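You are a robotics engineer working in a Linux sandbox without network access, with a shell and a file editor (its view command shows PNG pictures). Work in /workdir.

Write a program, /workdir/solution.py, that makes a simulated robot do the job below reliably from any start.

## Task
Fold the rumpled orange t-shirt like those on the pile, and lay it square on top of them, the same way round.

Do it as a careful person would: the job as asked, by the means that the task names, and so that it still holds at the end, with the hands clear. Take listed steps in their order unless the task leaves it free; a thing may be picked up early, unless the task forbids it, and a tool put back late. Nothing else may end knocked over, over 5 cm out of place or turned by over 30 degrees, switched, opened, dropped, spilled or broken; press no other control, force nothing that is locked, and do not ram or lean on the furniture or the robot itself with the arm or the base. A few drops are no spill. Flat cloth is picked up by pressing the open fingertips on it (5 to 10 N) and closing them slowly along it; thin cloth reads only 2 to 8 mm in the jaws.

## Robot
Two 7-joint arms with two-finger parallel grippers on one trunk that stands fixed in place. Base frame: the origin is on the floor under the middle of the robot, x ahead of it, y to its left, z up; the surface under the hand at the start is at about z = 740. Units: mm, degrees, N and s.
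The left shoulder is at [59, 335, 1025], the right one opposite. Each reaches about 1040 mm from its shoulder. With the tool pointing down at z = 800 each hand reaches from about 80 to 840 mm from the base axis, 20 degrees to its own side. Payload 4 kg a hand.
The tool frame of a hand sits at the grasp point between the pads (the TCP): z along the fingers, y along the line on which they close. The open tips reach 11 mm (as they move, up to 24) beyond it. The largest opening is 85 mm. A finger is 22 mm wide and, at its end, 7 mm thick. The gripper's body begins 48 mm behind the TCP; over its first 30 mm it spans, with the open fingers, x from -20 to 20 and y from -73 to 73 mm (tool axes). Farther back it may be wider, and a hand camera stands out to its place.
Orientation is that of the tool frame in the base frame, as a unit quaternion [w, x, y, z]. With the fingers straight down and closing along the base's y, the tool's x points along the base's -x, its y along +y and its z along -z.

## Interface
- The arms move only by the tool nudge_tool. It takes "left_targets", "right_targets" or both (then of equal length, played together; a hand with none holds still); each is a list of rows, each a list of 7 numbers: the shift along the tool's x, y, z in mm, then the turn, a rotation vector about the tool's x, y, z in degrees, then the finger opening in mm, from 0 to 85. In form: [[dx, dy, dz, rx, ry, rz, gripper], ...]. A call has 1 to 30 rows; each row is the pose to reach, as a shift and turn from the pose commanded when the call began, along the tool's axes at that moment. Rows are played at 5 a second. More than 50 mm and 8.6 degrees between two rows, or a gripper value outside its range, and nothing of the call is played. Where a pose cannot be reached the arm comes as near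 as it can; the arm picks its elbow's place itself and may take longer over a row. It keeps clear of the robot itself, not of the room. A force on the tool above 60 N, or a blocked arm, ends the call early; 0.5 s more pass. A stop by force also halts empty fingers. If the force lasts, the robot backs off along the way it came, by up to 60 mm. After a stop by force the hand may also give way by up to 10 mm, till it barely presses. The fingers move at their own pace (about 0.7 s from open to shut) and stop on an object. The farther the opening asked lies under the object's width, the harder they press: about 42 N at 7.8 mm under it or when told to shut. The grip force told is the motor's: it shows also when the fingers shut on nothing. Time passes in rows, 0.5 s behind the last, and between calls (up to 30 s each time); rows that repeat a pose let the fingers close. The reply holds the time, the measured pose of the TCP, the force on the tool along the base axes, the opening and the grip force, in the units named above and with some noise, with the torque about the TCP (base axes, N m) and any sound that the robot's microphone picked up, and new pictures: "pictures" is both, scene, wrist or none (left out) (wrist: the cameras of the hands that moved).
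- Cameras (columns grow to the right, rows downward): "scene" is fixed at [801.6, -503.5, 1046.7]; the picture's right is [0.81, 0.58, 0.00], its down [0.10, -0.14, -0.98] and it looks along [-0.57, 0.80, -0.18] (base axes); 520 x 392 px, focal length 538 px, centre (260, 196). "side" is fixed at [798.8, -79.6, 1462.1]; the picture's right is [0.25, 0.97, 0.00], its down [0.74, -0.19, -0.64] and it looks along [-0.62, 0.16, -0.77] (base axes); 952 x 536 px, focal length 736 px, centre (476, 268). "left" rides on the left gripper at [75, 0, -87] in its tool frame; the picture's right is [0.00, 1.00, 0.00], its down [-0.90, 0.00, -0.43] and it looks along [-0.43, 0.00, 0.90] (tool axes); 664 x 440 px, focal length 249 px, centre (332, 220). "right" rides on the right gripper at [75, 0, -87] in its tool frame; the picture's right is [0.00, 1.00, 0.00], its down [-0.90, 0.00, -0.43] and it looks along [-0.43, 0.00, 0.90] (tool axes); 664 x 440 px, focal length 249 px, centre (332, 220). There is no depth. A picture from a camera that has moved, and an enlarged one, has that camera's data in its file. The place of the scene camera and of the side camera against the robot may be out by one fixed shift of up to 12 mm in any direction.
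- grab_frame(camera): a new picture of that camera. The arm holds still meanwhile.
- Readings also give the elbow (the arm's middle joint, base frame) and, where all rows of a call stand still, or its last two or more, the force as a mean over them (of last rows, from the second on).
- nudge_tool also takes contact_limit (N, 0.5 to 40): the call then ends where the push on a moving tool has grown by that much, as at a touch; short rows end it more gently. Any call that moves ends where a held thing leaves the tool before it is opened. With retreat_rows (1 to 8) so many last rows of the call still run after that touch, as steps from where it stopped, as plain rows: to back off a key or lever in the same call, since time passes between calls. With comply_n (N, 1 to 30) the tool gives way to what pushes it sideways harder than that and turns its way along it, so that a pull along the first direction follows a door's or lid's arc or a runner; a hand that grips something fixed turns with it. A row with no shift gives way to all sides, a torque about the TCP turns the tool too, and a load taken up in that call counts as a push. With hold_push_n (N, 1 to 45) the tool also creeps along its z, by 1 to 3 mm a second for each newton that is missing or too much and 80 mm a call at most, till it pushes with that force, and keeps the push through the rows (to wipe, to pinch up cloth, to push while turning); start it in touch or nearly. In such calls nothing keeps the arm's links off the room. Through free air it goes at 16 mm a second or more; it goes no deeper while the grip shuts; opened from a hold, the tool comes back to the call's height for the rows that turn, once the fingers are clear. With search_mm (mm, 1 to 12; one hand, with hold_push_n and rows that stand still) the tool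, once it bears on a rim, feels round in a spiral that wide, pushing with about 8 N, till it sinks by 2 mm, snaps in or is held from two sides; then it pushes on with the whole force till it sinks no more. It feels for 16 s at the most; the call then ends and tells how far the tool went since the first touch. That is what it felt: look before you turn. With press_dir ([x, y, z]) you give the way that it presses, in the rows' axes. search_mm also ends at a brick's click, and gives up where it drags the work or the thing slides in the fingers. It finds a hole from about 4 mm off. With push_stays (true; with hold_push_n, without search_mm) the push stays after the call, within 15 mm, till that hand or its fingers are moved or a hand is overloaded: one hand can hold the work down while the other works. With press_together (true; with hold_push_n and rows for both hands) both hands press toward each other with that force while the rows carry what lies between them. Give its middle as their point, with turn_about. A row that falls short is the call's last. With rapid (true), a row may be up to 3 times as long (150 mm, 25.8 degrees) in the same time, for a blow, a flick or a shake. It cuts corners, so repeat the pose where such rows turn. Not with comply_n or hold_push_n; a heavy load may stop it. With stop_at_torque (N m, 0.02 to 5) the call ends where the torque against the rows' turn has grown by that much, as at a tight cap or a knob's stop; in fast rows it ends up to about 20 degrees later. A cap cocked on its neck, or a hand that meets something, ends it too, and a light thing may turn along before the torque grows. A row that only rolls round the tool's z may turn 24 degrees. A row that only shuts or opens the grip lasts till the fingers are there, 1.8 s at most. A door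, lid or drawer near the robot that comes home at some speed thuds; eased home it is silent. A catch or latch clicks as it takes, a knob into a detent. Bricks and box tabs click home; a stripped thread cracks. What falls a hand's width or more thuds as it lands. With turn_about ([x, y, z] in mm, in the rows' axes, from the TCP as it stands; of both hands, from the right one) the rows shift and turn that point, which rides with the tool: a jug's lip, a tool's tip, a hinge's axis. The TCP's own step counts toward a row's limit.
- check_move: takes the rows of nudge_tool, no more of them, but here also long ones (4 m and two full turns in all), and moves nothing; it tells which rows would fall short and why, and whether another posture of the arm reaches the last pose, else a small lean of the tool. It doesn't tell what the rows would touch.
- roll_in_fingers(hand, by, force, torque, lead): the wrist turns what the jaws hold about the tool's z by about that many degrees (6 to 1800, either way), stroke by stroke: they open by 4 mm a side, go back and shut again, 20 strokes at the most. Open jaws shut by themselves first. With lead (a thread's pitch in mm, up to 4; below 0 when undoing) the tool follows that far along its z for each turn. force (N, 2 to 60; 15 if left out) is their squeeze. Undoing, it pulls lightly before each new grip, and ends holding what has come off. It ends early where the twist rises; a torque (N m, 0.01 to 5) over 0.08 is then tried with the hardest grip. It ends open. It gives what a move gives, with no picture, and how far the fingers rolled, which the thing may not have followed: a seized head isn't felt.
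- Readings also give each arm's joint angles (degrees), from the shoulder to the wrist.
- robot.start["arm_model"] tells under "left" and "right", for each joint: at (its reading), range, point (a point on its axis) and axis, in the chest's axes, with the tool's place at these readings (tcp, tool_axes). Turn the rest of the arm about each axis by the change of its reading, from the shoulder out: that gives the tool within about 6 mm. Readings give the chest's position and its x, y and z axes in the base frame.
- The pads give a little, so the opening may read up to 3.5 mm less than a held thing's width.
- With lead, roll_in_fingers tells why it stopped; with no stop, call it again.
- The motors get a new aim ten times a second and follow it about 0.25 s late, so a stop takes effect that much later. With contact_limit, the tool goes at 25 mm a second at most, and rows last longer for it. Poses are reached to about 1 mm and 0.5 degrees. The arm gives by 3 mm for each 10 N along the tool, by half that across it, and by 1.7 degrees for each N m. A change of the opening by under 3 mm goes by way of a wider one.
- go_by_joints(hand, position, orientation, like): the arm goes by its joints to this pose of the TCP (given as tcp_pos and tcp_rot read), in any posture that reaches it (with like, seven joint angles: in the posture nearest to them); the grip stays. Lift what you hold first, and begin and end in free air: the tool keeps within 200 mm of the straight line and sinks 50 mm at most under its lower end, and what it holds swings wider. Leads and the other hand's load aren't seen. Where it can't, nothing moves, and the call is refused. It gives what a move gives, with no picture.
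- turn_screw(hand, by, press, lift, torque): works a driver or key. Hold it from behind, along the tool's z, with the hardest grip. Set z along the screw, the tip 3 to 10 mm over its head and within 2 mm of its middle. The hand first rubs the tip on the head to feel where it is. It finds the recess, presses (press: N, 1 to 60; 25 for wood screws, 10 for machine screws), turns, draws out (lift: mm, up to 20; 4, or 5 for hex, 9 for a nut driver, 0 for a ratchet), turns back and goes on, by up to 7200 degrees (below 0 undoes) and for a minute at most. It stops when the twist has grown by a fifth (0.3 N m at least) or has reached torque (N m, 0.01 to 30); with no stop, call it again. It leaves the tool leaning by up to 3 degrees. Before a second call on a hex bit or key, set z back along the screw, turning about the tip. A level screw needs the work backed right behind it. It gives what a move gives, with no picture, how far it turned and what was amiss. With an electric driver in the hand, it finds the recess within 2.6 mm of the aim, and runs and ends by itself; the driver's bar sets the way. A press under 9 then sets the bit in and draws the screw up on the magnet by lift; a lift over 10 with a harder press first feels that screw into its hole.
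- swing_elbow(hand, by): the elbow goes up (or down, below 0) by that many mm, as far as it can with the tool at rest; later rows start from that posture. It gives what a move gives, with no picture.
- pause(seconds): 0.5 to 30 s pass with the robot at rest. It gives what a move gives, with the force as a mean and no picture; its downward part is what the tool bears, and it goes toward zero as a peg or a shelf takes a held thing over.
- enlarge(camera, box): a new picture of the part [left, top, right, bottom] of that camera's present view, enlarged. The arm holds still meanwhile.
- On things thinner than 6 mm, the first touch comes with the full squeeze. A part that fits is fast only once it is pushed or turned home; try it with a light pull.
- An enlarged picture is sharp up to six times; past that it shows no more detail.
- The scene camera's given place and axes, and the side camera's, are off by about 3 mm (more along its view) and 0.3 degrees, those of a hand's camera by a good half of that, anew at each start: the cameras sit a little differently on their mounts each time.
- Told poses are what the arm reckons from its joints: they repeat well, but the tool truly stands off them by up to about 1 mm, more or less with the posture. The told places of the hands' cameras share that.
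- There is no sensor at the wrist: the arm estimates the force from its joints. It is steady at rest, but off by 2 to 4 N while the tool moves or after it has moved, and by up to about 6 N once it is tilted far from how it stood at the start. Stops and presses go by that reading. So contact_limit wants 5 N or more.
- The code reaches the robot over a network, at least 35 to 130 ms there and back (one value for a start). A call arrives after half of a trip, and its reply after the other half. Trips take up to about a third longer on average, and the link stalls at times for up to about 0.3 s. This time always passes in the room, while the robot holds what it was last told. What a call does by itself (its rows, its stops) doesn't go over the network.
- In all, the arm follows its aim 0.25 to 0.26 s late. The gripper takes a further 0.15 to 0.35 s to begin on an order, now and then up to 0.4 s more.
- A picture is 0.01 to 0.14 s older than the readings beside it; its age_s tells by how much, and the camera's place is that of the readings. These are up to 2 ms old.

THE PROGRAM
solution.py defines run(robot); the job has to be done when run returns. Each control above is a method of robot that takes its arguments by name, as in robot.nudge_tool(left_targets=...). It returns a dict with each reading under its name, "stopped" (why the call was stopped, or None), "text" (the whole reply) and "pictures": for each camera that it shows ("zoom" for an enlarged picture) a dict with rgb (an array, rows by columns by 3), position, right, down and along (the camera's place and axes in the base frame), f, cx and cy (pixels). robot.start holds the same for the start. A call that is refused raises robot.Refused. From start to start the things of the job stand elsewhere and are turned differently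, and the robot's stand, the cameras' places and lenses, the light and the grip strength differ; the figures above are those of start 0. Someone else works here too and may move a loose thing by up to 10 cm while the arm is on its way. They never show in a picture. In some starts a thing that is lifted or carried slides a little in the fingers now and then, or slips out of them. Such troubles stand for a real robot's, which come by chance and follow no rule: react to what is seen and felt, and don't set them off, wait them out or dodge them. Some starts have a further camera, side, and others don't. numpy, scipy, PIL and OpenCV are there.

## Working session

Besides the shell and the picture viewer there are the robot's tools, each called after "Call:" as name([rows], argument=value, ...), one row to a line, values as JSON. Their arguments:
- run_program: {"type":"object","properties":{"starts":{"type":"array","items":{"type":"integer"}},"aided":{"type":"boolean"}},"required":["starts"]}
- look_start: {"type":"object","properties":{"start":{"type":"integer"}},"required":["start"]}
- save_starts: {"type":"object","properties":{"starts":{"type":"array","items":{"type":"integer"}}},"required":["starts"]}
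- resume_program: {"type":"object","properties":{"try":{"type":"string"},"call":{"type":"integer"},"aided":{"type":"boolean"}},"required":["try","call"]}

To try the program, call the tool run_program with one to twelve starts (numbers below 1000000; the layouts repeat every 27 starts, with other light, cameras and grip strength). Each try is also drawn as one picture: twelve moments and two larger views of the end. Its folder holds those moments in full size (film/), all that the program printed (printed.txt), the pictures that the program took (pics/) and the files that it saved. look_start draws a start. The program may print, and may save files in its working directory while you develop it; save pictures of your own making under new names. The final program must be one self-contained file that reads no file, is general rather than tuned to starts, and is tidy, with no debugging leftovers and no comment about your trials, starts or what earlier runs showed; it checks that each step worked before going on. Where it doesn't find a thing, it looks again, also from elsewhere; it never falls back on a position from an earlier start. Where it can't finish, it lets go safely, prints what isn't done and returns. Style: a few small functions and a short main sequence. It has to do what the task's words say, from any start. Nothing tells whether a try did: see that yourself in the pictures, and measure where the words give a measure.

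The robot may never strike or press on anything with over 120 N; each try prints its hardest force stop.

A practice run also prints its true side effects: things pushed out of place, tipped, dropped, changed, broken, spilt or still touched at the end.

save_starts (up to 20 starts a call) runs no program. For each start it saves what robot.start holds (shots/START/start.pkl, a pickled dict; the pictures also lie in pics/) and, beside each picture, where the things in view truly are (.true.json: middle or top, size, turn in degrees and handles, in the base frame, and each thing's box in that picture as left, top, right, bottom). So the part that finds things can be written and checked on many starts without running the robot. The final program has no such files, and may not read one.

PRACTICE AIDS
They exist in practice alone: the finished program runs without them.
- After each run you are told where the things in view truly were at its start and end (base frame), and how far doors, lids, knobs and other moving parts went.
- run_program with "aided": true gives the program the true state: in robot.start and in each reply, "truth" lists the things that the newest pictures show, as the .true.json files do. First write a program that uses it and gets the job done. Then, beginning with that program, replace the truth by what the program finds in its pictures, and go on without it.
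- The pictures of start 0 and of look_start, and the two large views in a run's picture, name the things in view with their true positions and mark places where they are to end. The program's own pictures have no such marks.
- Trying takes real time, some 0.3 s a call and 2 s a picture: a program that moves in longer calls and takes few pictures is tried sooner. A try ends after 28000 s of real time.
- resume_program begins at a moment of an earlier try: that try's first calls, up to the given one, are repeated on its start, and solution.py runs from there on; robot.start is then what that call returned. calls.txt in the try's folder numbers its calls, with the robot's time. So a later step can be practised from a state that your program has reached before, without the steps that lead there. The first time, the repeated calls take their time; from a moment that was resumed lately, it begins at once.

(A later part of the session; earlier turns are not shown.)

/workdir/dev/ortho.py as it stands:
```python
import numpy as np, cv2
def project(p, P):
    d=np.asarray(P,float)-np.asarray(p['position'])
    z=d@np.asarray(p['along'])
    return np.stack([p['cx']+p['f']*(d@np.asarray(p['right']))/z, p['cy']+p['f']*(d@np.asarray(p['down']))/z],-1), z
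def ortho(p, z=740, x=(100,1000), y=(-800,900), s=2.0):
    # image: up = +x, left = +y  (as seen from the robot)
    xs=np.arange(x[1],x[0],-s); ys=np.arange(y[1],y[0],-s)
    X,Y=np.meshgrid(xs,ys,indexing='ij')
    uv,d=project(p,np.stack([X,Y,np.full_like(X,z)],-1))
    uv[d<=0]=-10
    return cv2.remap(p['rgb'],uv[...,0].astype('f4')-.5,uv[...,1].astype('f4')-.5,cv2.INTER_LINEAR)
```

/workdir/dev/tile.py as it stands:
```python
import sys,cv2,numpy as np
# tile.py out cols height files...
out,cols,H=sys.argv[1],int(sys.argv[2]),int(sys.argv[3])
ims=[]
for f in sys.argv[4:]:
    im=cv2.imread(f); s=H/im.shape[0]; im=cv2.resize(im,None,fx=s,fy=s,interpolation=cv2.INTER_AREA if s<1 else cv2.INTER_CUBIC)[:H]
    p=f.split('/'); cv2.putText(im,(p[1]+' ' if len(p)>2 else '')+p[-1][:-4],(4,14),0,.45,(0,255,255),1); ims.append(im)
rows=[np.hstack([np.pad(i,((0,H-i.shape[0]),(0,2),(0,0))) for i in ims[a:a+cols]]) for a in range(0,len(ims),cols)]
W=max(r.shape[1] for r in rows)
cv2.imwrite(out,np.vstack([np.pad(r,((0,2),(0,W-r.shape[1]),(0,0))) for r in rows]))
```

View /workdir/v/a.png

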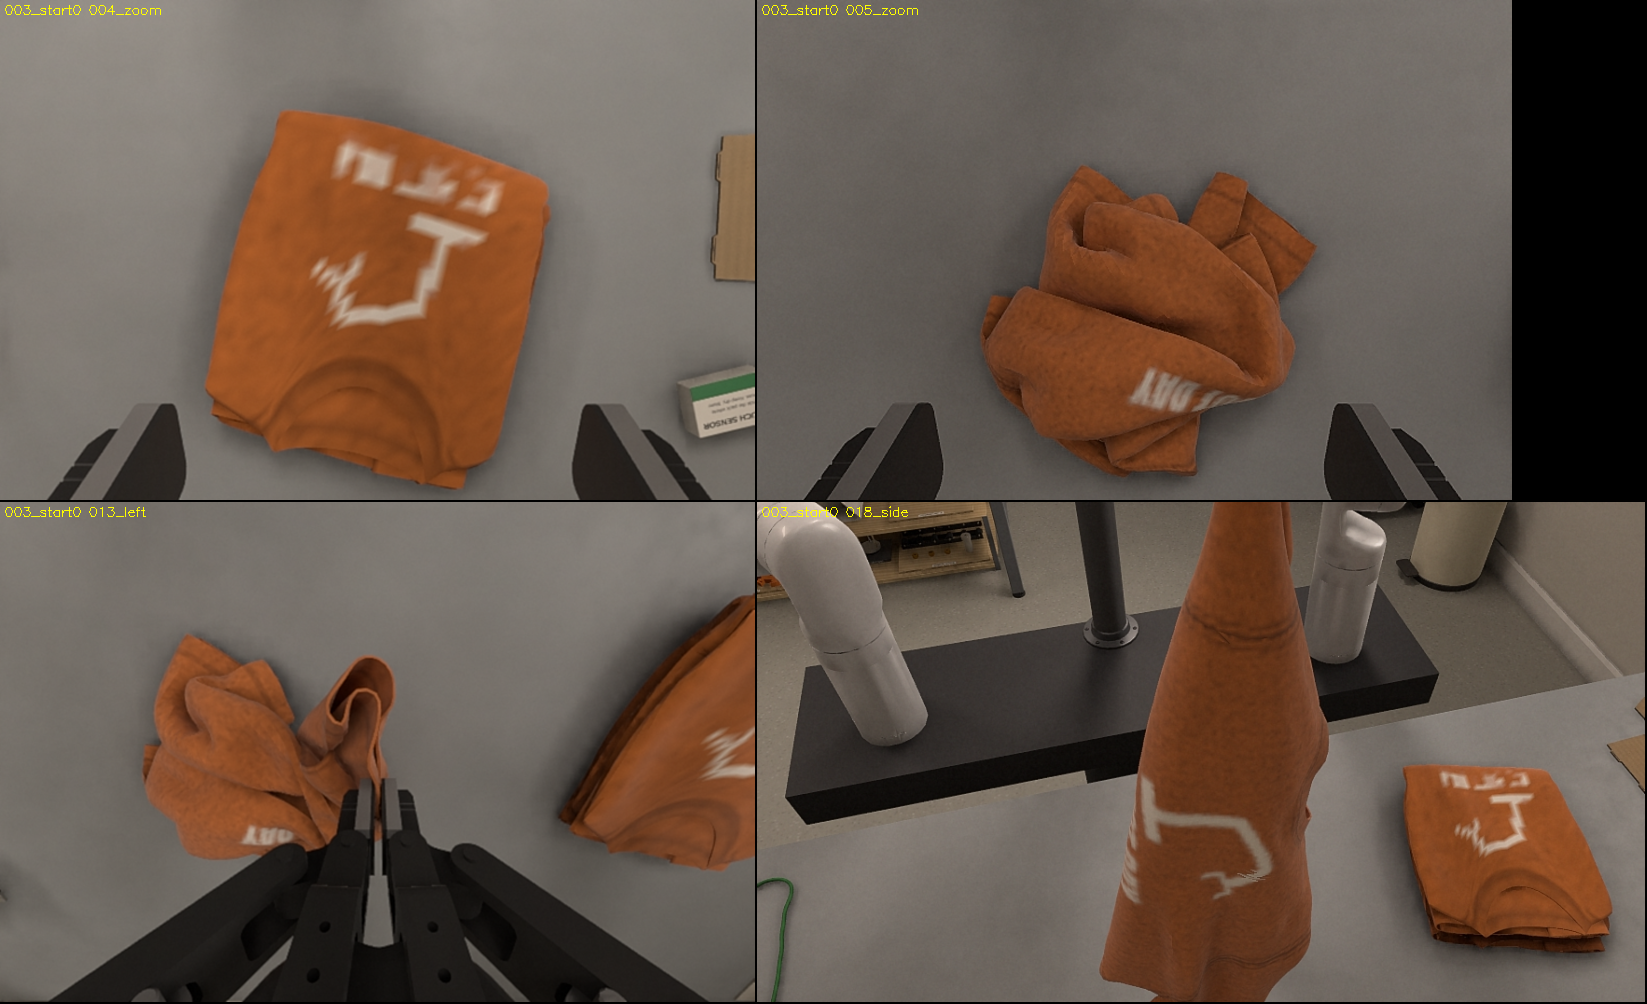

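```bash
cd /workdir; cat > dev/lib1.py <<'E'
import numpy as np, cv2, pickle, time
from scipy.spatial.transform import Rotation as Rot
HANDS=('left','right'); SIDE={'left':1,'right':-1}
DOWN=Rot.from_matrix([[-1,0,0],[0,1,0],[0,0,-1]])
TABLE=740.
def unit(v): v=np.asarray(v,float); return v/np.linalg.norm(v)
def orient(h,p,yaw,tilt=(0,0)):
    """tilt: xy vector (deg) toward which the fingers point"""
    sh=np.array([59,335*SIDE[h],1025.]); out=unit((p-sh)[:2])
    for lean in np.arange(0,90,.25):
        t=np.asarray(tilt,float)+lean*out
        L=Rot.from_rotvec([t[1],-t[0],0],degrees=True)
        w=p-310*L.apply([0,0,-1])-sh; d=np.linalg.norm(w)
        if d>690: continue
        beta=np.degrees(np.arccos(np.clip((d*d+314**2-420**2)/(2*d*314),-1,1)))
        if np.degrees(np.arccos(np.clip(w@L.apply([0,0,-1])/d,-1,1)))-beta<105: break
    return L*Rot.from_euler('z',yaw,degrees=True)*DOWN
class Bot:
    def __init__(s,robot,state=None):
        s.r=robot; s.last=robot.start; s.t0=time.time(); s.truth=None; s.keep(robot.start)
        s.st={}
        for h in HANDS:
            g=0.0 if robot.start[h+'_gripper_force']>5 else min(85,robot.start[h+'_gripper_width'])
            R=s.rot(h); z=R.apply([0,0,1]); ang=np.degrees(np.arccos(np.clip(-z[2],-1,1))); t=z[:2]/max(1e-9,np.linalg.norm(z[:2]))*ang
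            Y=Rot.from_rotvec([t[1],-t[0],0],degrees=True).inv()*R*DOWN.inv(); yaw=Y.as_rotvec(degrees=True)[2]
            yaw=((yaw*SIDE[h]+35)%360-35)*SIDE[h]
            s.st[h]=np.array([*s.pos(h),yaw,0,0,g])
    def keep(s,r):
        for t in r.get('truth',[]) or []:
            if t['name']=='orange t-shirt': s.truth=t
    def pos(s,h): return np.array(s.last[h+'_tcp_pos'],float)
    def rot(s,h):
        w,x,y,z=s.last[h+'_tcp_rot']; return Rot.from_quat([x,y,z,w])
    def log(s,tag=''):
        l=s.last
        extra=[x for x in l['text'].split('\n') if not x.startswith(('left_','right_','time','chest','left joints','right joints'))]
        print(f"[{l['time']:.1f}|{time.time()-s.t0:.0f}] {tag} {extra or ''}",*[f"\n    {h[0]}: {l[h+'_tcp_pos']} F{l[h+'_wrist_force']} w{l[h+'_gripper_width']} g{l[h+'_gripper_force']} q{[round(q) for q in l[h+'_joint angles']]}" for h in HANDS],flush=True)
    def way(s,cur,w):
        n=cur.copy()
        for k,v in w.items(): n[{'p':slice(0,3),'xy':slice(0,2),'z':2,'yaw':3,'tilt':slice(4,6),'g':6}[k]]=v
        return n
    def move(s,step=45,**kw):
        ways={h:kw.pop(h) for h in HANDS if h in kw}
        ways={h:[w] if isinstance(w,dict) else w for h,w in ways.items()}
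        turn=8*(3 if kw.get('rapid') else 1)
        cur={h:s.st[h] for h in ways}; rows={h:[] for h in ways}
        pose=lambda h,v:(v[:3],orient(h,v[:3],v[3],v[4:6]),v[6])
        for i in range(max(map(len,ways.values()))):
            nxt={h:s.way(cur[h],ways[h][min(i,len(ways[h])-1)]) for h in ways}
            n=max(1,int(np.ceil(max(np.linalg.norm((nxt[h]-cur[h])[:3]) for h in ways)/step)))
            while True:
                seg={h:[pose(h,cur[h]+(nxt[h]-cur[h])*k/n) for k in range(n+1)] for h in ways}
                worst=max(np.degrees((a[1].inv()*b[1]).magnitude()) for h in ways for a,b in zip(seg[h],seg[h][1:]))
                if worst<=turn: break
                n=max(n+1,int(n*worst/turn))
            for h in ways: rows[h]+=seg[h][1:]
            cur=nxt
        s.st.update(cur)
        s.play(rows,**kw)
        for h in ways:
            if s.last['stopped'] or 'hold_push_n' in kw: s.st[h][:3]=s.pos(h)
            elif np.linalg.norm(s.st[h][:3]-s.pos(h))>12: s.log('SHORT '+h+str(s.st[h])); s.st[h][:3]=s.pos(h)
        return s.last
    def play(s,rows,**kw):
        N=len(next(iter(rows.values())))
        if not hasattr(s,'cmd'): s.cmd={h:(s.pos(h),s.rot(h)) for h in HANDS}
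        for a in range(0,N,30):
            args={}
            for h in rows:
                p,R=s.cmd[h][0],s.cmd[h][1].inv()
                args[h+'_targets']=[[*map(float,R.apply(q-p)),*map(float,np.degrees((R*Q).as_rotvec())),float(g)] for q,Q,g in rows[h][a:a+30]]
            s.last=s.r.nudge_tool(**args,**kw); s.keep(s.last)
            for h in rows:
                q,Q,_=rows[h][a:a+30][-1]
                lost=s.last['stopped'] or 'hold_push_n' in kw or np.linalg.norm(q-s.pos(h))>12
                s.cmd[h]=(s.pos(h),s.rot(h)) if lost else (q,Q)
            if s.last['stopped']: s.log('STOP'); break
        return s.last
    def pic(s,cam,tag='',box=None):
        r=s.r.enlarge(camera=cam,box=box) if box else s.r.grab_frame(camera=cam)
        p=r['pictures']['zoom' if box else cam]; s.keep(r)
        if tag and s.truth: print('truth',tag,{k:s.truth[k] for k in('own_corners','neck','lies_open','top_z')})
        return p
    def yaw_for(s,h,d):
        """yaw whose closing line is along d, nearest the present one"""
        y=np.degrees(np.arctan2(d[1],d[0]))-90
        c=[y+180*k for k in range(-3,4) if -5<=(y+180*k)*SIDE[h]<=285]
        return min(c,key=lambda v:abs(v-s.st[h][3]))
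    def pinch(s,opening=40,steps=(20,0),force=7,above=30,**at):
        s.move(**{h:[dict(p=[*xy[:2],TABLE+24+above+50],yaw=s.yaw_for(h,d),g=opening,tilt=(0,0)),dict(z=TABLE+24+8)] for h,(xy,d) in at.items()}); s.log('above')
        s.move(**{h:[{}]*3+[dict(g=g) for g in steps] for h in at},hold_push_n=force); s.log('pinch')
E
cat > dev/e2.py <<'E'
def run(robot):
    b=Bot(robot); T=b.truth
    c=np.array(T['own_corners'][3][:2]); d=unit(np.array(T['neck'][:2])-c); d=Rot.from_euler('z',-35,degrees=True).apply([*d,0])[:2]
    b.move(right=dict(p=[400,-400,1100]))
    b.pinch(left=(c+22*d,[-d[1],d[0]]))
    b.move(left=[dict(z=900),dict(p=[520,-100,1330],yaw=90),dict(p=[520,-250,1320])]); b.log('high')
    b.move(left=[dict(p=[520,-150,1180]),dict(p=[520,120,860]),dict(p=[520,240,790])]); b.log('laid')
    b.move(right=dict(p=[480,-150,1100],tilt=(-10,0))); b.pic('right','laid',box=[166,40,498,260])
    T=b.truth
    c=np.array(T['own_corners'][2][:2]); d=unit(np.array(T['neck'][:2])-c)
    b.pinch(right=(c+15*d,[-d[1],d[0]]),steps=(0,))
    b.move(left=[dict(p=[520,200,1000]),dict(p=[600,200,1280])],right=[dict(z=1000),dict(p=[600,-280,1280],yaw=-90)]); b.log('up')
    b.pic('scene','up'); b.pic('side')
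    b.move(**{h:[dict(p=[800,y,1240]),dict(p=[740,y,1130]),dict(p=[450,y,830]),dict(p=[370,y,780])] for h,y in (('left',200),('right',-280))}); b.log('down')
    b.move(**{h:[dict(g=40),dict(z=860)] for h in HANDS})
    b.move(left=dict(p=[400,450,1100]),right=dict(p=[520,-40,1250],yaw=0,g=85)); b.log('look'); b.pic('right','flat'); b.pic('right','',box=[132,0,532,265])
E
cat dev/lib1.py dev/e2.py > solution.py
```

```text
(no output)
```

Call:
run_program(starts=[0,13,22,21], aided=true)

```text
start 0: the program ran to its end; ended at 45 s after 17 calls; force stops 0; side effects: none; picture: runs/004_start0/film.png
truly, at the start (base frame, mm): orange t-shirt middle [485.0, -40.0, 764.0], its own corners (two of the hem, then the upper outer ends) [[416.0, -38.0, 741.0], [442.0, -39.0, 742.0], [509.0, -91.0, 741.0], [432.0, 81.0, 741.0]], the middle of its top edge [540.0, 0.0, 742.0], 21% lying open; folded orange t-shirt middle [468.0, 375.0, 771.0], turned -104.0 degrees; folded orange t-shirt middle [478.0, 373.0, 750.0], turned -106.0 degrees
truly, at the end (base frame, mm): orange t-shirt middle [402.0, -112.0, 755.0], its own corners (two of the hem, then the upper outer ends) [[339.0, -124.0, 741.0], [408.0, -311.0, 742.0], [373.0, -283.0, 744.0], [379.0, 161.0, 748.0]], the middle of its top edge [505.0, -96.0, 757.0], 33% lying open; folded orange t-shirt middle [467.0, 381.0, 771.0], turned -101.0 degrees; folded orange t-shirt middle [478.0, 374.0, 750.0], turned -106.0 degrees; brown mailer right inner wall middle [400.0, 651.0, 741.0], turned to 0.0 degrees (shut 90.0, open 0.0); sensor carton middle [540.0, 628.0, 750.0], turned -76.0 degrees; brown mailer right wall top middle [400.0, 685.0, 741.0], turned to 0.0 degrees (shut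 90.0, open 0.0); brown mailer right outer wall middle [400.0, 720.0, 741.0], turned to -0.0 degrees (shut 90.0, open 0.0); brown mailer right front ear middle [313.0, 730.0, 741.0], turned to -0.0 degrees (shut 90.0, open 0.0); brown mailer right back ear middle [486.0, 730.0, 741.0], turned to 0.0 degrees (shut 90.0, open 0.0)
truly, parts that move: brown mailer right inner wall turns from 90 (shut) to 0 (open) degrees: 0 at the start, 0 to 0 on the way, 0 at the end; brown mailer right wall top turns from 90 (shut) to 0 (open) degrees: 0 at the start, 0 to 0 on the way, 0 at the end; brown mailer right outer wall turns from 90 (shut) to 0 (open) degrees: -0 at the start, -0 to -0 on the way, -0 at the end; brown mailer right front ear turns from 90 (shut) to 0 (open) degrees: -0 at the start, -0 to -0 on the way, -0 at the end; brown mailer right back ear turns from 90 (shut) to 0 (open) degrees: 0 at the start, 0 to 0 on the way, 0 at the end
 
    r: [599.4, -265.0, 1277.3] F[1.7, 17.6, -1.5] w3.2 g42.3 q[-9, 23, -34, 41, 16, 97, 77]
truth up {'own_corners': [[557.0, -50.0, 1188.0], [632.0, -290.0, 1215.0], [610.0, -272.0, 1249.0], [616.0, 204.0, 1245.0]], 'neck': [639.0, -43.0, 1115.0], 'lies_open': 0.22, 'top_z': 1287.0}
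[37.9|277] down  
    l: [380.0, 198.8, 781.3] F[1.9, -29.2, -0.6] w2.9 g41.3 q[12, 33, -13, 126, 19, 21, 49] 
    r: [375.2, -283.1, 782.0] F[2.2, 29.1, 2.7] w2.9 g42.2 q[-10, 33, -24, 130, 35, 22, 46]
[40.9|299] SHORT left[370. 200. 860.  90.   0.   0.  40.] ["left hand out of reach, approached as far as the arm can: row 1 (row 1: the arm can't take that pose from this posture; short by 0.0 mm and 5.0 degrees)", "right hand out of reach, approached as far as the arm can: row 1 (row 1: the arm can't take that pose from this posture; short by 0.0 mm and 4.0 degrees)"] 
    l: [383.2, 181.5, 784.7] F[1.3, -0.3, -2.3] w40.8 g0.0 q[11, 33, -15, 126, 18, 20, 50] 
    r: [381.2, -271.3, 784.8] F[-0.1, 0.2, -0.1] w40.0 g0.1 q[-12, 33, -26, 130, 34, 21, 48]
[40.9|299] SHORT right[ 370. -280.  860.  -90.    0.    0.   40.] ["left hand out of reach, approached as far as the arm can: row 1 (row 1: the arm can't take that pose from this posture; short by 0.0 mm and 5.0 degrees)", "right hand out of reach, approached as far as the arm can: row 1 (row 1: the arm can't take that pose from this posture; short by 0.0 mm and 4.0 degrees)"] 
    l: [383.2, 181.5, 784.7] F[1.3, -0.3, -2.3] w40.8 g0.0 q[11, 33, -15, 126, 18, 20, 50] 
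    r: [381.2, -271.3, 784.8] F[-0.1, 0.2, -0.1] w40.0 g0.1 q[-12, 33, -26, 130, 34, 21, 48]
[45.1|307] SHORT left[ 400.  450. 1100.   90.    0.    0.   40.]  
    l: [392.9, 484.5, 1094.3] F[0.8, 0.4, -1.2] w40.8 g0.1 q[-39, 8, -16, 89, 2, 83, 113] 
    r: [509.8, -65.1, 1243.8] F[2.3, -1.4, 0.4] w82.9 g0.1 q[2, 28, -63, 48, 33, 99, 132]
[45.1|307] SHORT right[ 520.  -40. 1250.    0.    0.    0.   85.]  
    l: [392.9, 484.5, 1094.3] F[0.8, 0.4, -1.2] w40.8 g0.1 q[-39, 8, -16, 89, 2, 83, 113] 
    r: [509.8, -65.1, 1243.8] F[2.3, -1.4, 0.4] w82.9 g0.1 q[2, 28, -63, 48, 33, 99, 132]
[45.1|307] look  
    l: [392.9, 484.5, 1094.3] F[0.8, 0.4, -1.2] w40.8 g0.1 q[-39, 8, -16, 89, 2, 83, 113] 
    r: [509.8, -65.1, 1243.8] F[2.3, -1.4, 0.4] w82.9 g0.1 q[2, 28, -63, 48, 33, 99, 132]
truth flat {'own_corners': [[339.0, -124.0, 741.0], [408.0, -311.0, 742.0], [373.0, -283.0, 744.0], [379.0, 161.0, 748.0]], 'neck': [505.0, -96.0, 757.0], 'lies_open': 0.33, 'top_z': 801.0}

start 13: the program crashed; ended at 34 s after 13 calls; force stops 0; side effects: day tee is still touched; picture: runs/004_start13/film.png
truly, at the start (base frame, mm): orange t-shirt middle [481.0, -15.0, 764.0], its own corners (two of the hem, then the upper outer ends) [[415.0, -35.0, 741.0], [439.0, -29.0, 742.0], [520.0, -55.0, 741.0], [390.0, 82.0, 741.0]], the middle of its top edge [519.0, 41.0, 742.0], 20% lying open; folded orange t-shirt middle [395.0, 428.0, 771.0], turned -90.0 degrees; folded orange t-shirt middle [404.0, 431.0, 750.0], turned -93.0 degrees
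truly, at the end (base frame, mm): orange t-shirt middle [583.0, 154.0, 960.0], its own corners (two of the hem, then the upper outer ends) [[655.0, 156.0, 930.0], [524.0, 196.0, 761.0], [616.0, 120.0, 749.0], [581.0, 222.0, 1155.0]], the middle of its top edge [536.0, 137.0, 914.0], 12% lying open
truly, parts that move: brown mailer right inner wall turns from 90 (shut) to 0 (open) degrees: 0 at the start, 0 to 0 on the way, 0 at the end
, 1.9, -1.0] w85.1 g0.0 q[-69, 15, -73, 90, 15, 86, 175]
truth laid {'own_corners': [[480.0, -13.0, 783.0], [567.0, -117.0, 742.0], [528.0, -56.0, 751.0], [522.0, 263.0, 759.0]], 'neck': [492.0, -5.0, 780.0], 'lies_open': 0.26, 'top_z': 803.0}
[24.0|144] above  
    l: [520.2, 240.6, 786.7] F[0.0, -0.1, -0.3] w3.2 g42.4 q[1, 42, -15, 100, 16, 40, 66] 
    r: [520.2, -44.3, 774.8] F[0.1, 0.4, 2.0] w40.3 g0.3 q[14, 54, -32, 85, 34, 51, 68]
[30.1|203] pinch  
    l: [520.1, 240.6, 786.7] F[0.0, 0.0, -0.4] w3.2 g42.4 q[1, 42, -15, 100, 16, 40, 66] 
    r: [521.3, -42.9, 774.0] F[2.1, 1.4, 6.7] w5.8 g10.0 q[14, 54, -32, 85, 34, 50, 68]
[33.4|233] STOP ['stopped in row 14 (right hand): the held thing left the tool; the commanded pose is now the measured one'] 
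    l: [575.5, 199.5, 1187.7] F[-1.3, 0.1, 1.9] w3.2 g43.1 q[6, 31, -20, 40, 11, 105, 71] 
    r: [577.0, -205.6, 1186.3] F[-2.1, 0.0, 0.7] w0.0 g35.0 q[0, 32, -34, 41, 19, 105, 78]
[33.4|233] up ['stopped in row 14 (right hand): the held thing left the tool; the commanded pose is now the measured one'] 
    l: [575.5, 199.5, 1187.7] F[-1.3, 0.1, 1.9] w3.2 g43.1 q[6, 31, -20, 40, 11, 105, 71] 
    r: [577.0, -205.6, 1186.3] F[-2.1, 0.0, 0.7] w0.0 g35.0 q[0, 32, -34, 41, 19, 105, 78]
truth up {'own_corners': [[665.0, 230.0, 943.0], [537.0, 301.0, 786.0], [627.0, 254.0, 755.0], [579.0, 221.0, 1161.0]], 'neck': [556.0, 218.0, 923.0], 'lies_open': 0.12, 'top_z': 1190.0}
Traceback (most recent call last):
  File "solution.py", line 105, in run
    b.move(**{h:[dict(p=[800,y,1240]),dict(p=[740,y,1130]),dict(p=[450,y,830]),dict(p=[370,y,780])] for h,y in (('left',200),('right',-280))}); b.log('down')
    ~~~~~~^^^^^^^^^^^^^^^^^^^^^^^^^^^^^^^^^^^^^^^^^^^^^^^^^^^^^^^^^^^^^^^^^^^^^^^^^^^^^^^^^^^^^^^^^^^^^^^^^^^^^^^^^^^^^^^^^^^^^^^^^^^^^^^^^^^^
  File "solution.py", line 59, in move
    s.play(rows,**kw)
    ~~~~~~^^^^^^^^^^^
  File "solution.py", line 72, in play
    s.last=s.r.nudge_tool(**args,**kw); s.keep(s.last)
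           ~~~~~~~~~~~~~~^^^^^^^^^^^^^
Refused: row 1 steps farther than a row can; nothing moved

start 22: the program ran to its end; ended at 47 s after 17 calls; force stops 0; side effects: none; picture: runs/004_start22/film.png
truly, at the start (base frame, mm): orange t-shirt middle [454.0, -1.0, 764.0], its own corners (two of the hem, then the upper outer ends) [[388.0, -21.0, 741.0], [413.0, -14.0, 742.0], [493.0, -42.0, 741.0], [365.0, 97.0, 741.0]], the middle of its top edge [494.0, 54.0, 742.0], 21% lying open; folded orange t-shirt middle [440.0, 384.0, 771.0], turned -102.0 degrees; folded orange t-shirt middle [450.0, 381.0, 750.0], turned -105.0 degrees
truly, at the end (base frame, mm): orange t-shirt middle [455.0, -71.0, 747.0], its own corners (two of the hem, then the upper outer ends) [[657.0, 34.0, 742.0], [606.0, -248.0, 742.0], [413.0, -292.0, 759.0], [393.0, 206.0, 752.0]], the middle of its top edge [495.0, -35.0, 746.0], 63% lying open; folded orange t-shirt middle [440.0, 384.0, 771.0], turned -102.0 degrees; folded orange t-shirt middle [450.0, 381.0, 750.0], turned -105.0 degrees; sensor carton middle [490.0, 678.0, 750.0], turned -76.0 degrees; brown mailer right inner wall middle [350.0, 701.0, 741.0], turned to 0.0 degrees (shut 90.0, open 0.0)
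truly, parts that move: brown mailer right inner wall turns from 90 (shut) to 0 (open) degrees: 0 at the start, 0 to 0 on the way, 0 at the end
[7.0|7] above  
    l: [378.2, 78.9, 770.9] F[-1.9, -0.4, 3.0] w40.0 g0.0 q[28, 39, -14, 114, 18, 30, -1] 
    r: [399.8, -400.3, 1100.8] F[-0.1, -0.4, -0.6] w85.1 g0.0 q[-69, 15, -74, 90, 15, 86, 175]
[14.2|60] pinch  
    l: [378.7, 78.9, 767.6] F[0.5, 1.0, 7.0] w3.2 g7.7 q[29, 39, -13, 114, 18, 28, -2] 
    r: [399.7, -400.3, 1100.8] F[0.8, 0.2, -0.2] w85.1 g0.0 q[-69, 15, -74, 90, 15, 86, 175]
[19.0|93] high  
    l: [522.9, -251.2, 1315.1] F[0.8, -0.5, -1.1] w2.9 g6.0 q[41, 30, -27, 41, 21, 58, 30] 
    r: [399.8, -400.3, 1100.8] F[0.6, 0.9, -0.1] w85.1 g0.1 q[-69, 15, -74, 90, 15, 86, 175]
[23.2|120] laid  
    l: [519.3, 239.8, 786.2] F[-2.0, -0.7, 1.1] w2.9 g5.9 q[-4, 44, -23, 100, 23, 41, 59] 
    r: [399.9, -400.3, 1100.7] F[1.2, 0.5, -1.4] w85.1 g0.1 q[-69, 15, -74, 90, 15, 86, 175]
truth laid {'own_corners': [[529.0, -57.0, 746.0], [447.0, -197.0, 742.0], [607.0, -150.0, 749.0], [525.0, 255.0, 767.0]], 'neck': [582.0, 27.0, 749.0], 'lies_open': 0.37, 'top_z': 799.0}
[29.2|155] above  
    l: [519.2, 240.1, 787.4] F[-3.3, 0.2, 1.7] w2.9 g5.8 q[-4, 43, -23, 100, 23, 42, 59] 
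    r: [605.1, -136.3, 773.2] F[-0.6, 0.7, -0.9] w40.0 g0.0 q[5, 56, -28, 76, 29, 55, 58]
[31.1|171] pinch  
    l: [519.1, 240.1, 787.5] F[-2.2, 0.2, 1.3] w2.9 g6.3 q[-4, 43, -23, 100, 23, 42, 59] 
    r: [606.4, -135.3, 769.6] F[-0.1, 0.5, 6.5] w3.8 g33.1 q[6, 57, -28, 76, 29, 54, 58]
[34.5|196] up  
    l: [602.0, 194.9, 1276.9] F[-0.4, -5.2, -2.1] w2.9 g5.6 q[1, 24, -29, 40, 16, 95, 70] 
    r: [601.0, -280.4, 1275.0] F[0.9, 5.4, -1.7] w3.5 g32.9 q[-10, 23, -33, 41, 17, 97, 77]
truth up {'own_corners': [[596.0, 35.0, 945.0], [568.0, -242.0, 970.0], [611.0, -293.0, 1251.0], [616.0, 206.0, 1255.0]], 'neck': [641.0, -50.0, 1148.0], 'lies_open': 0.16, 'top_z': 1271.0}
[39.8|238] down  
    l: [371.2, 197.7, 779.3] F[-2.6, -6.2, 2.3] w2.9 g6.2 q[8, 34, -19, 126, 26, 24, 41] 
    r: [369.8, -279.2, 777.8] F[2.2, 4.7, 0.4] w3.2 g32.9 q[-7, 33, -21, 131, 32, 21, 48]
[46.8|257] look  
    l: [401.5, 449.7, 1098.3] F[-2.7, -0.3, -1.3] w39.7 g0.1 q[-38, 8, -21, 89, 3, 84, 106] 
    r: [521.6, -41.2, 1245.7] F[-0.2, 0.0, -0.8] w85.1 g0.1 q[10, 30, -57, 42, 33, 101, 133]
truth flat {'own_corners': [[657.0, 34.0, 742.0], [606.0, -248.0, 742.0], [413.0, -292.0, 759.0], [393.0, 206.0, 752.0]], 'neck': [495.0, -35.0, 746.0], 'lies_open': 0.63, 'top_z': 769.0}

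start 21: the program crashed; ended at 13 s after 5 calls; force stops 0; side effects: day tee is still touched; picture: runs/004_start21/film.png
truly, at the start (base frame, mm): orange t-shirt middle [514.0, 12.0, 764.0], its own corners (two of the hem, then the upper outer ends) [[446.0, 0.0, 741.0], [472.0, 3.0, 742.0], [548.0, -34.0, 741.0], [437.0, 120.0, 741.0]], the middle of its top edge [560.0, 62.0, 742.0], 21% lying open; folded orange t-shirt middle [537.0, 391.0, 771.0], turned -104.0 degrees; folded orange t-shirt middle [547.0, 389.0, 750.0], turned -107.0 degrees; green plug middle [521.0, -391.0, 746.0], turned -90.0 degrees
truly, at the end (base frame, mm): orange t-shirt middle [503.0, -6.0, 848.0], its own corners (two of the hem, then the upper outer ends) [[439.0, -4.0, 787.0], [469.0, 5.0, 742.0], [548.0, -33.0, 741.0], [467.0, 66.0, 999.0]], the middle of its top edge [463.0, 47.0, 781.0], 15% lying open; green plug middle [521.0, -391.0, 746.0], turned -90.0 degrees; folded orange t-shirt middle [537.0, 391.0, 771.0], turned -104.0 degrees
[7.4|11] above  
    l: [447.7, 100.0, 772.4] F[-0.4, 1.3, 0.3] w40.1 g0.0 q[176, -54, 127, 106, 56, 51, -17] 
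    r: [400.5, -399.5, 1100.3] F[-1.4, -0.8, 0.8] w85.1 g0.1 q[-69, 15, -73, 90, 15, 86, 175]
[10.5|35] pinch  
    l: [448.3, 100.1, 766.5] F[-1.5, 1.6, 6.9] w4.4 g37.4 q[176, -54, 128, 107, 57, 50, -18] 
    r: [400.4, -399.6, 1100.2] F[-1.5, 0.2, 1.1] w85.1 g0.1 q[-69, 15, -73, 90, 15, 86, 175]
[12.8|53] SHORT left[ 520. -250. 1320.   90.    0.    0.    0.] ['left hand out of reach, approached as far as the arm can: row 7 (row 7: joint 1 at its end (1 is at the shoulder); short by 8.0 mm and 1.0 degrees)'] 
    l: [470.9, 43.1, 1023.4] F[-0.7, 1.9, -0.3] w4.4 g37.5 q[176, -53, 90, 76, 53, 98, -6] 
    r: [400.5, -399.6, 1100.2] F[-1.6, -0.7, 1.8] w85.1 g0.1 q[-69, 15, -73, 90, 15, 86, 175]
[12.8|53] high ['left hand out of reach, approached as far as the arm can: row 7 (row 7: joint 1 at its end (1 is at the shoulder); short by 8.0 mm and 1.0 degrees)'] 
    l: [470.9, 43.1, 1023.4] F[-0.7, 1.9, -0.3] w4.4 g37.5 q[176, -53, 90, 76, 53, 98, -6] 
    r: [400.5, -399.6, 1100.2] F[-1.6, -0.7, 1.8] w85.1 g0.1 q[-69, 15, -73, 90, 15, 86, 175]
Traceback (most recent call last):
  File "solution.py", line 98, in run
    b.move(left=[dict(p=[520,-150,1180]),dict(p=[520,120,860]),dict(p=[520,240,790])]); b.log('laid')
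    ~~~~~~^^^^^^^^^^^^^^^^^^^^^^^^^^^^^^^^^^^^^^^^^^^^^^^^^^^^^^^^^^^^^^^^^^^^^^^^^^^^
  File "solution.py", line 59, in move
    s.play(rows,**kw)
    ~~~~~~^^^^^^^^^^^
  File "solution.py", line 72, in play
    s.last=s.r.nudge_tool(**args,**kw); s.keep(s.last)
           ~~~~~~~~~~~~~~^^^^^^^^^^^^^
Refused: row 1 steps farther than a row can; nothing moved
```

```bash
cd /workdir; ls runs/004_start*/pics | grep png | grep -v 000_ | tr '\n' ' '; for s in 0 13; do grep -A2 -e pinch -e above runs/004_start$s/printed.txt| cut -c1-150; done; python3 dev/tile.py v/a.png 3 400 $(ls runs/004_start{0,22,13}/pics/*zoom.png) $(ls runs/004_start22/pics/*side.png | tail -1)
```

```text
010_zoom.png 015_scene.png 016_side.png 022_right.png 023_zoom.png 010_zoom.png 015_scene.png 016_side.png 010_zoom.png 016_scene.png 017_side.png 023_right.png 024_zoom.png [6.0|8] above  
    l: [438.3, 59.8, 772.0] F[0.8, 0.9, -1.2] w39.7 g0.0 q[29, 43, -10, 102, 11, 37, 26] 
    r: [400.2, -400.1, 1100.1] F[-0.3, -1.0, -0.9] w85.1 g0.1 q[-69, 15, -73, 90, 15, 86, 175]
[9.6|35] pinch  
    l: [440.5, 59.0, 767.8] F[2.2, 1.2, 7.2] w4.0 g41.8 q[29, 43, -10, 103, 12, 34, 26] 
    r: [400.1, -400.1, 1100.1] F[-0.6, -0.5, -0.3] w85.1 g0.0 q[-69, 15, -73, 90, 15, 86, 175]
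--
[25.6|169] above  
    l: [519.2, 240.3, 785.3] F[-0.5, 0.8, -1.3] w3.2 g41.8 q[1, 42, -15, 100, 16, 40, 65] 
    r: [554.1, -57.5, 772.4] F[-0.7, 0.2, 2.4] w39.7 g0.0 q[11, 57, -35, 79, 36, 55, 81]
[29.0|200] pinch  
    l: [519.1, 240.3, 785.4] F[0.5, 0.7, -3.2] w3.2 g41.9 q[1, 42, -15, 100, 16, 40, 65] 
    r: [554.8, -56.5, 771.2] F[-0.1, 1.1, 6.3] w3.5 g42.1 q[11, 57, -35, 79, 36, 54, 81]
[6.6|9] above  
    l: [402.7, 64.1, 771.5] F[0.4, 0.8, 1.5] w40.6 g0.0 q[33, 40, -7, 108, 9, 32, 7] 
    r: [399.5, -399.9, 1100.2] F[-0.7, 1.5, -0.4] w85.1 g0.1 q[-69, 15, -73, 90, 15, 86, 175]
[10.0|34] pinch  
    l: [403.8, 63.7, 766.7] F[0.0, 0.1, 7.7] w3.8 g43.0 q[33, 41, -6, 109, 9, 31, 6] 
    r: [399.4, -399.9, 1100.3] F[-0.6, 1.5, -0.3] w85.1 g0.0 q[-69, 15, -73, 90, 15, 86, 175]
--
[24.0|144] above  
    l: [520.2, 240.6, 786.7] F[0.0, -0.1, -0.3] w3.2 g42.4 q[1, 42, -15, 100, 16, 40, 66] 
    r: [520.2, -44.3, 774.8] F[0.1, 0.4, 2.0] w40.3 g0.3 q[14, 54, -32, 85, 34, 51, 68]
[30.1|203] pinch  
    l: [520.1, 240.6, 786.7] F[0.0, 0.0, -0.4] w3.2 g42.4 q[1, 42, -15, 100, 16, 40, 66] 
    r: [521.3, -42.9, 774.0] F[2.1, 1.4, 6.7] w5.8 g10.0 q[14, 54, -32, 85, 34, 50, 68]
```

View /workdir/v/a.png

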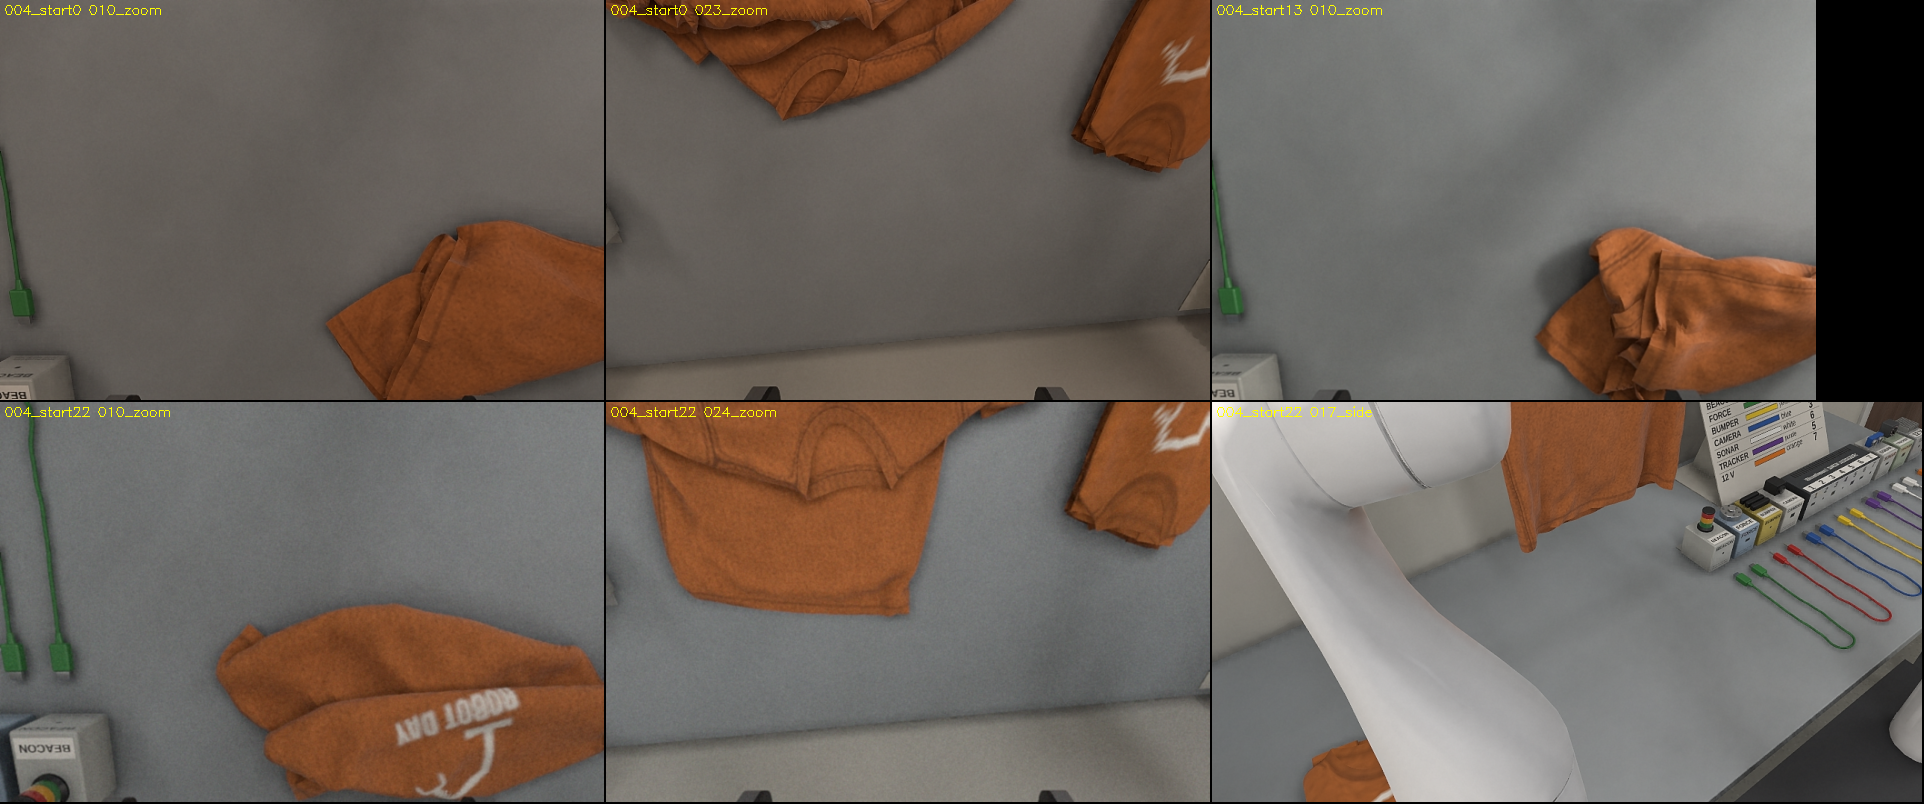

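```bash
cd /workdir; cat >> dev/ortho.py <<'E'
import json
def load(f):
    p=json.load(open(f[:-4]+'.json')); p={k:np.array(v) if isinstance(v,list) else v for k,v in p.items()}; p['rgb']=cv2.imread(f)[...,::-1].copy(); return p
def grid(im,x,y,s,step=50):
    im=im.copy()
    for X in range(int(np.ceil(x[0]/step))*step,int(x[1]),step):
        r=int((x[1]-X)/s); cv2.line(im,(0,r),(8,r),(255,255,0)); cv2.putText(im,str(X),(10,r+4),0,.35,(255,255,0))
        for Y in range(int(np.ceil(y[0]/step))*step,int(y[1]),step): cv2.circle(im,(int((y[1]-Y)/s),r),1,(0,255,255),-1)
    for Y in range(int(np.ceil(y[0]/step))*step,int(y[1]),step):
        c=int((y[1]-Y)/s); cv2.putText(im,str(Y),(c-12,im.shape[0]-4),0,.35,(255,255,0))
    return im
E
cat > /tmp/m.py <<'E'
import sys; sys.path.insert(0,'dev')
from ortho import *
x,y=(280,750),(-380,300)
a=grid(ortho(load('runs/004_start22/pics/023_right.png'),745,x,y,.7),x,y,.7)
x,y=(280,750),(200,560)
b=grid(ortho(load('runs/003_start0/pics/004_zoom.png'),778,x,y,.7),x,y,.7)
cv2.imwrite('v/a.png',np.hstack([b,a])[...,::-1])
E
python3 /tmp/m.py
```

```text
(no output)
```

View /workdir/v/a.png

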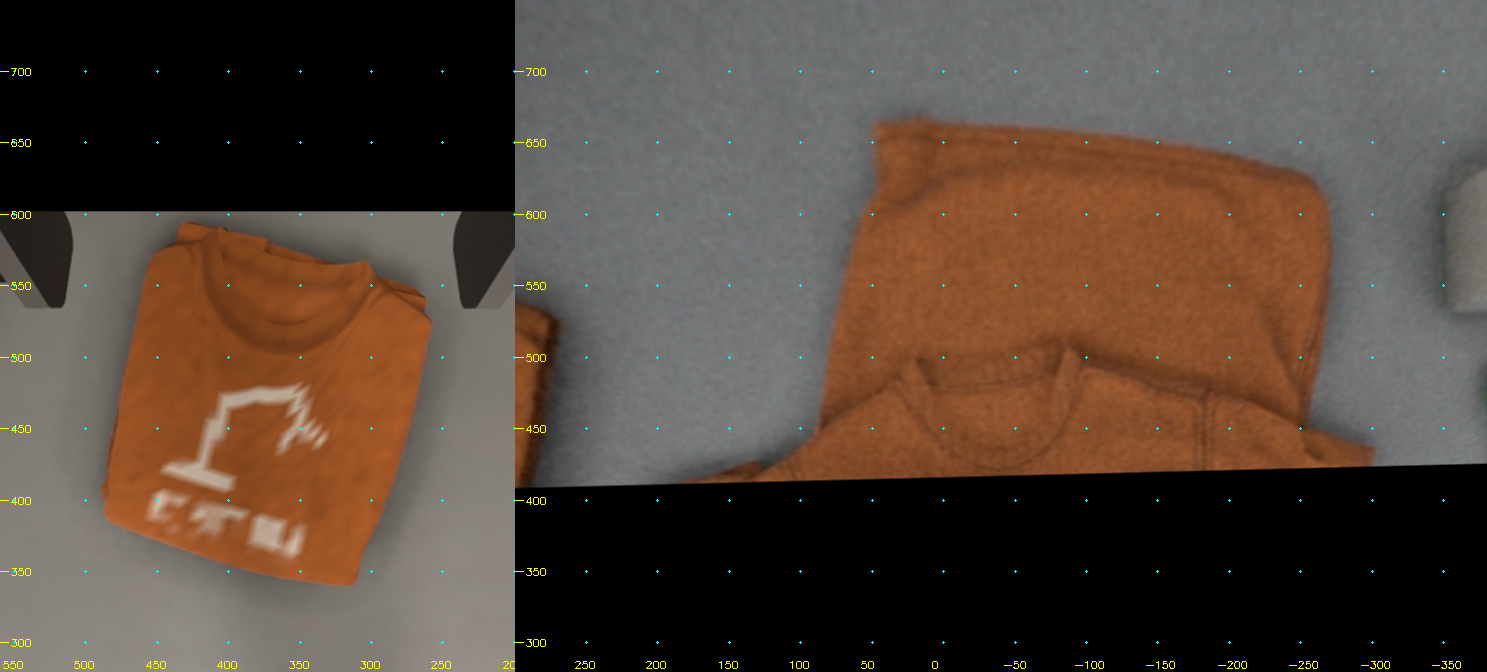

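```bash
cd /workdir; python3 -c "
import pickle,numpy as np
for n in range(29):
    s=pickle.load(open(f'shots/{n}/start.pkl','rb')); print(n,np.round(s['left_joint angles']).astype(int),np.round(s['right_joint angles']).astype(int))
"; cat runs/004_start22/calls.txt | tr '\n' ';'
```

```text
0 [ -8  28 -42  78  19  81 146] [ -9  19 -48  81  14  87 142]
1 [-28  25 -54  89  20  77 152] [ -9  32 -46  80  23  78 143]
2 [-48  32 -85  88  32  89 144] [ 33  16 -11  86   3  79 136]
3 [ -38   -4  -10  110   -1   73 -152] [ 48  21   1  75   0  83 133]
4 [ -5  17 -20  81   6  83 165] [-14  31 -51  80  24  80 143]
5 [ -4  30 -40  75  18  82 146] [ -6  30 -42  76  20  81 145]
6 [-12  34 -52  82  27  77 139] [-27  18 -64  85  16  87 143]
7 [-19  28 -54  80  23  84 146] [ 17  22 -24  70   9  89 141]
8 [  8  22 -32  82  12  78 139] [  33   19   64   92  -17   80 -148]
9 [ -8  14 -39  85   8  84 150] [-10  32 -48  81  24  78 142]
10 [ -6  15 -39  86  10  82 147] [ -4  20 -42  86  14  79 141]
11 [  34   26   67   78  -24   91 -150] [  3  33 -36  73  19  80 142]
12 [ -2  14 -32  89   7  79 150] [-31  35 -69  90  33  78 138]
13 [-12  10 -36  90   6  82 156] [  4  18 -32  80  10  85 144]
14 [ 26  39 -16  48  10  94 142] [  27   17   60   84  -14   87 -148]
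15 [ 39  18  -5  87   2  76 135] [117 -36  76  91  36  97 142]
16 [-18  25 -43  90  18  72 152] [ -3  32 -41  77  21  78 143]
17 [-11  30 -47  77  22  82 145] [-43  28 -78  81  28  92 148]
18 [  12   18   33   84  -10   82 -159] [ 21  24 -18  75   7  83 141]
19 [  8  17 -24  85   7  80 147] [-36  34 -80  80  33  93 140]
20 [ -4  21 -44  86  14  79 140] [-39  30 -73  88  29  83 145]
21 [136 -45  80  88  45  98 128] [ 15  23 -24  78   9  82 140]
22 [-29  36 -55  79  29  80 153] [ 17  22 -22  74   8  85 142]
23 [-38  39 -78  84  38  88 141] [-15  30 -50  81  23  80 144]
24 [120 -42  73  92  40  99 135] [ 15  35 -24  67  14  80 143]
25 [  1  16 -32  80   8  86 147] [-15  30 -50  80  22  80 145]
26 [-54  32 -86  94  32  85 146] [ 20  26 -22  80  10  75 138]
27 [-15  23 -42  80  15  82 154] [ -5  30 -41  78  20  79 144]
28 [-16  12 -44  89   9  82 151] [-31  34 -73  84  33  85 138]
1 2.8 s nudge_tool;2 7.0 s nudge_tool;3 14.2 s nudge_tool;4 19.0 s nudge_tool;5 23.2 s nudge_tool;6 25.7 s nudge_tool;7 25.8 s enlarge;8 29.2 s nudge_tool;9 31.1 s nudge_tool;10 34.5 s nudge_tool;11 34.6 s grab_frame;12 34.7 s grab_frame;13 39.8 s nudge_tool;14 42.8 s nudge_tool;15 46.8 s nudge_tool;16 46.9 s grab_frame;17 47.0 s enlarge;
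```

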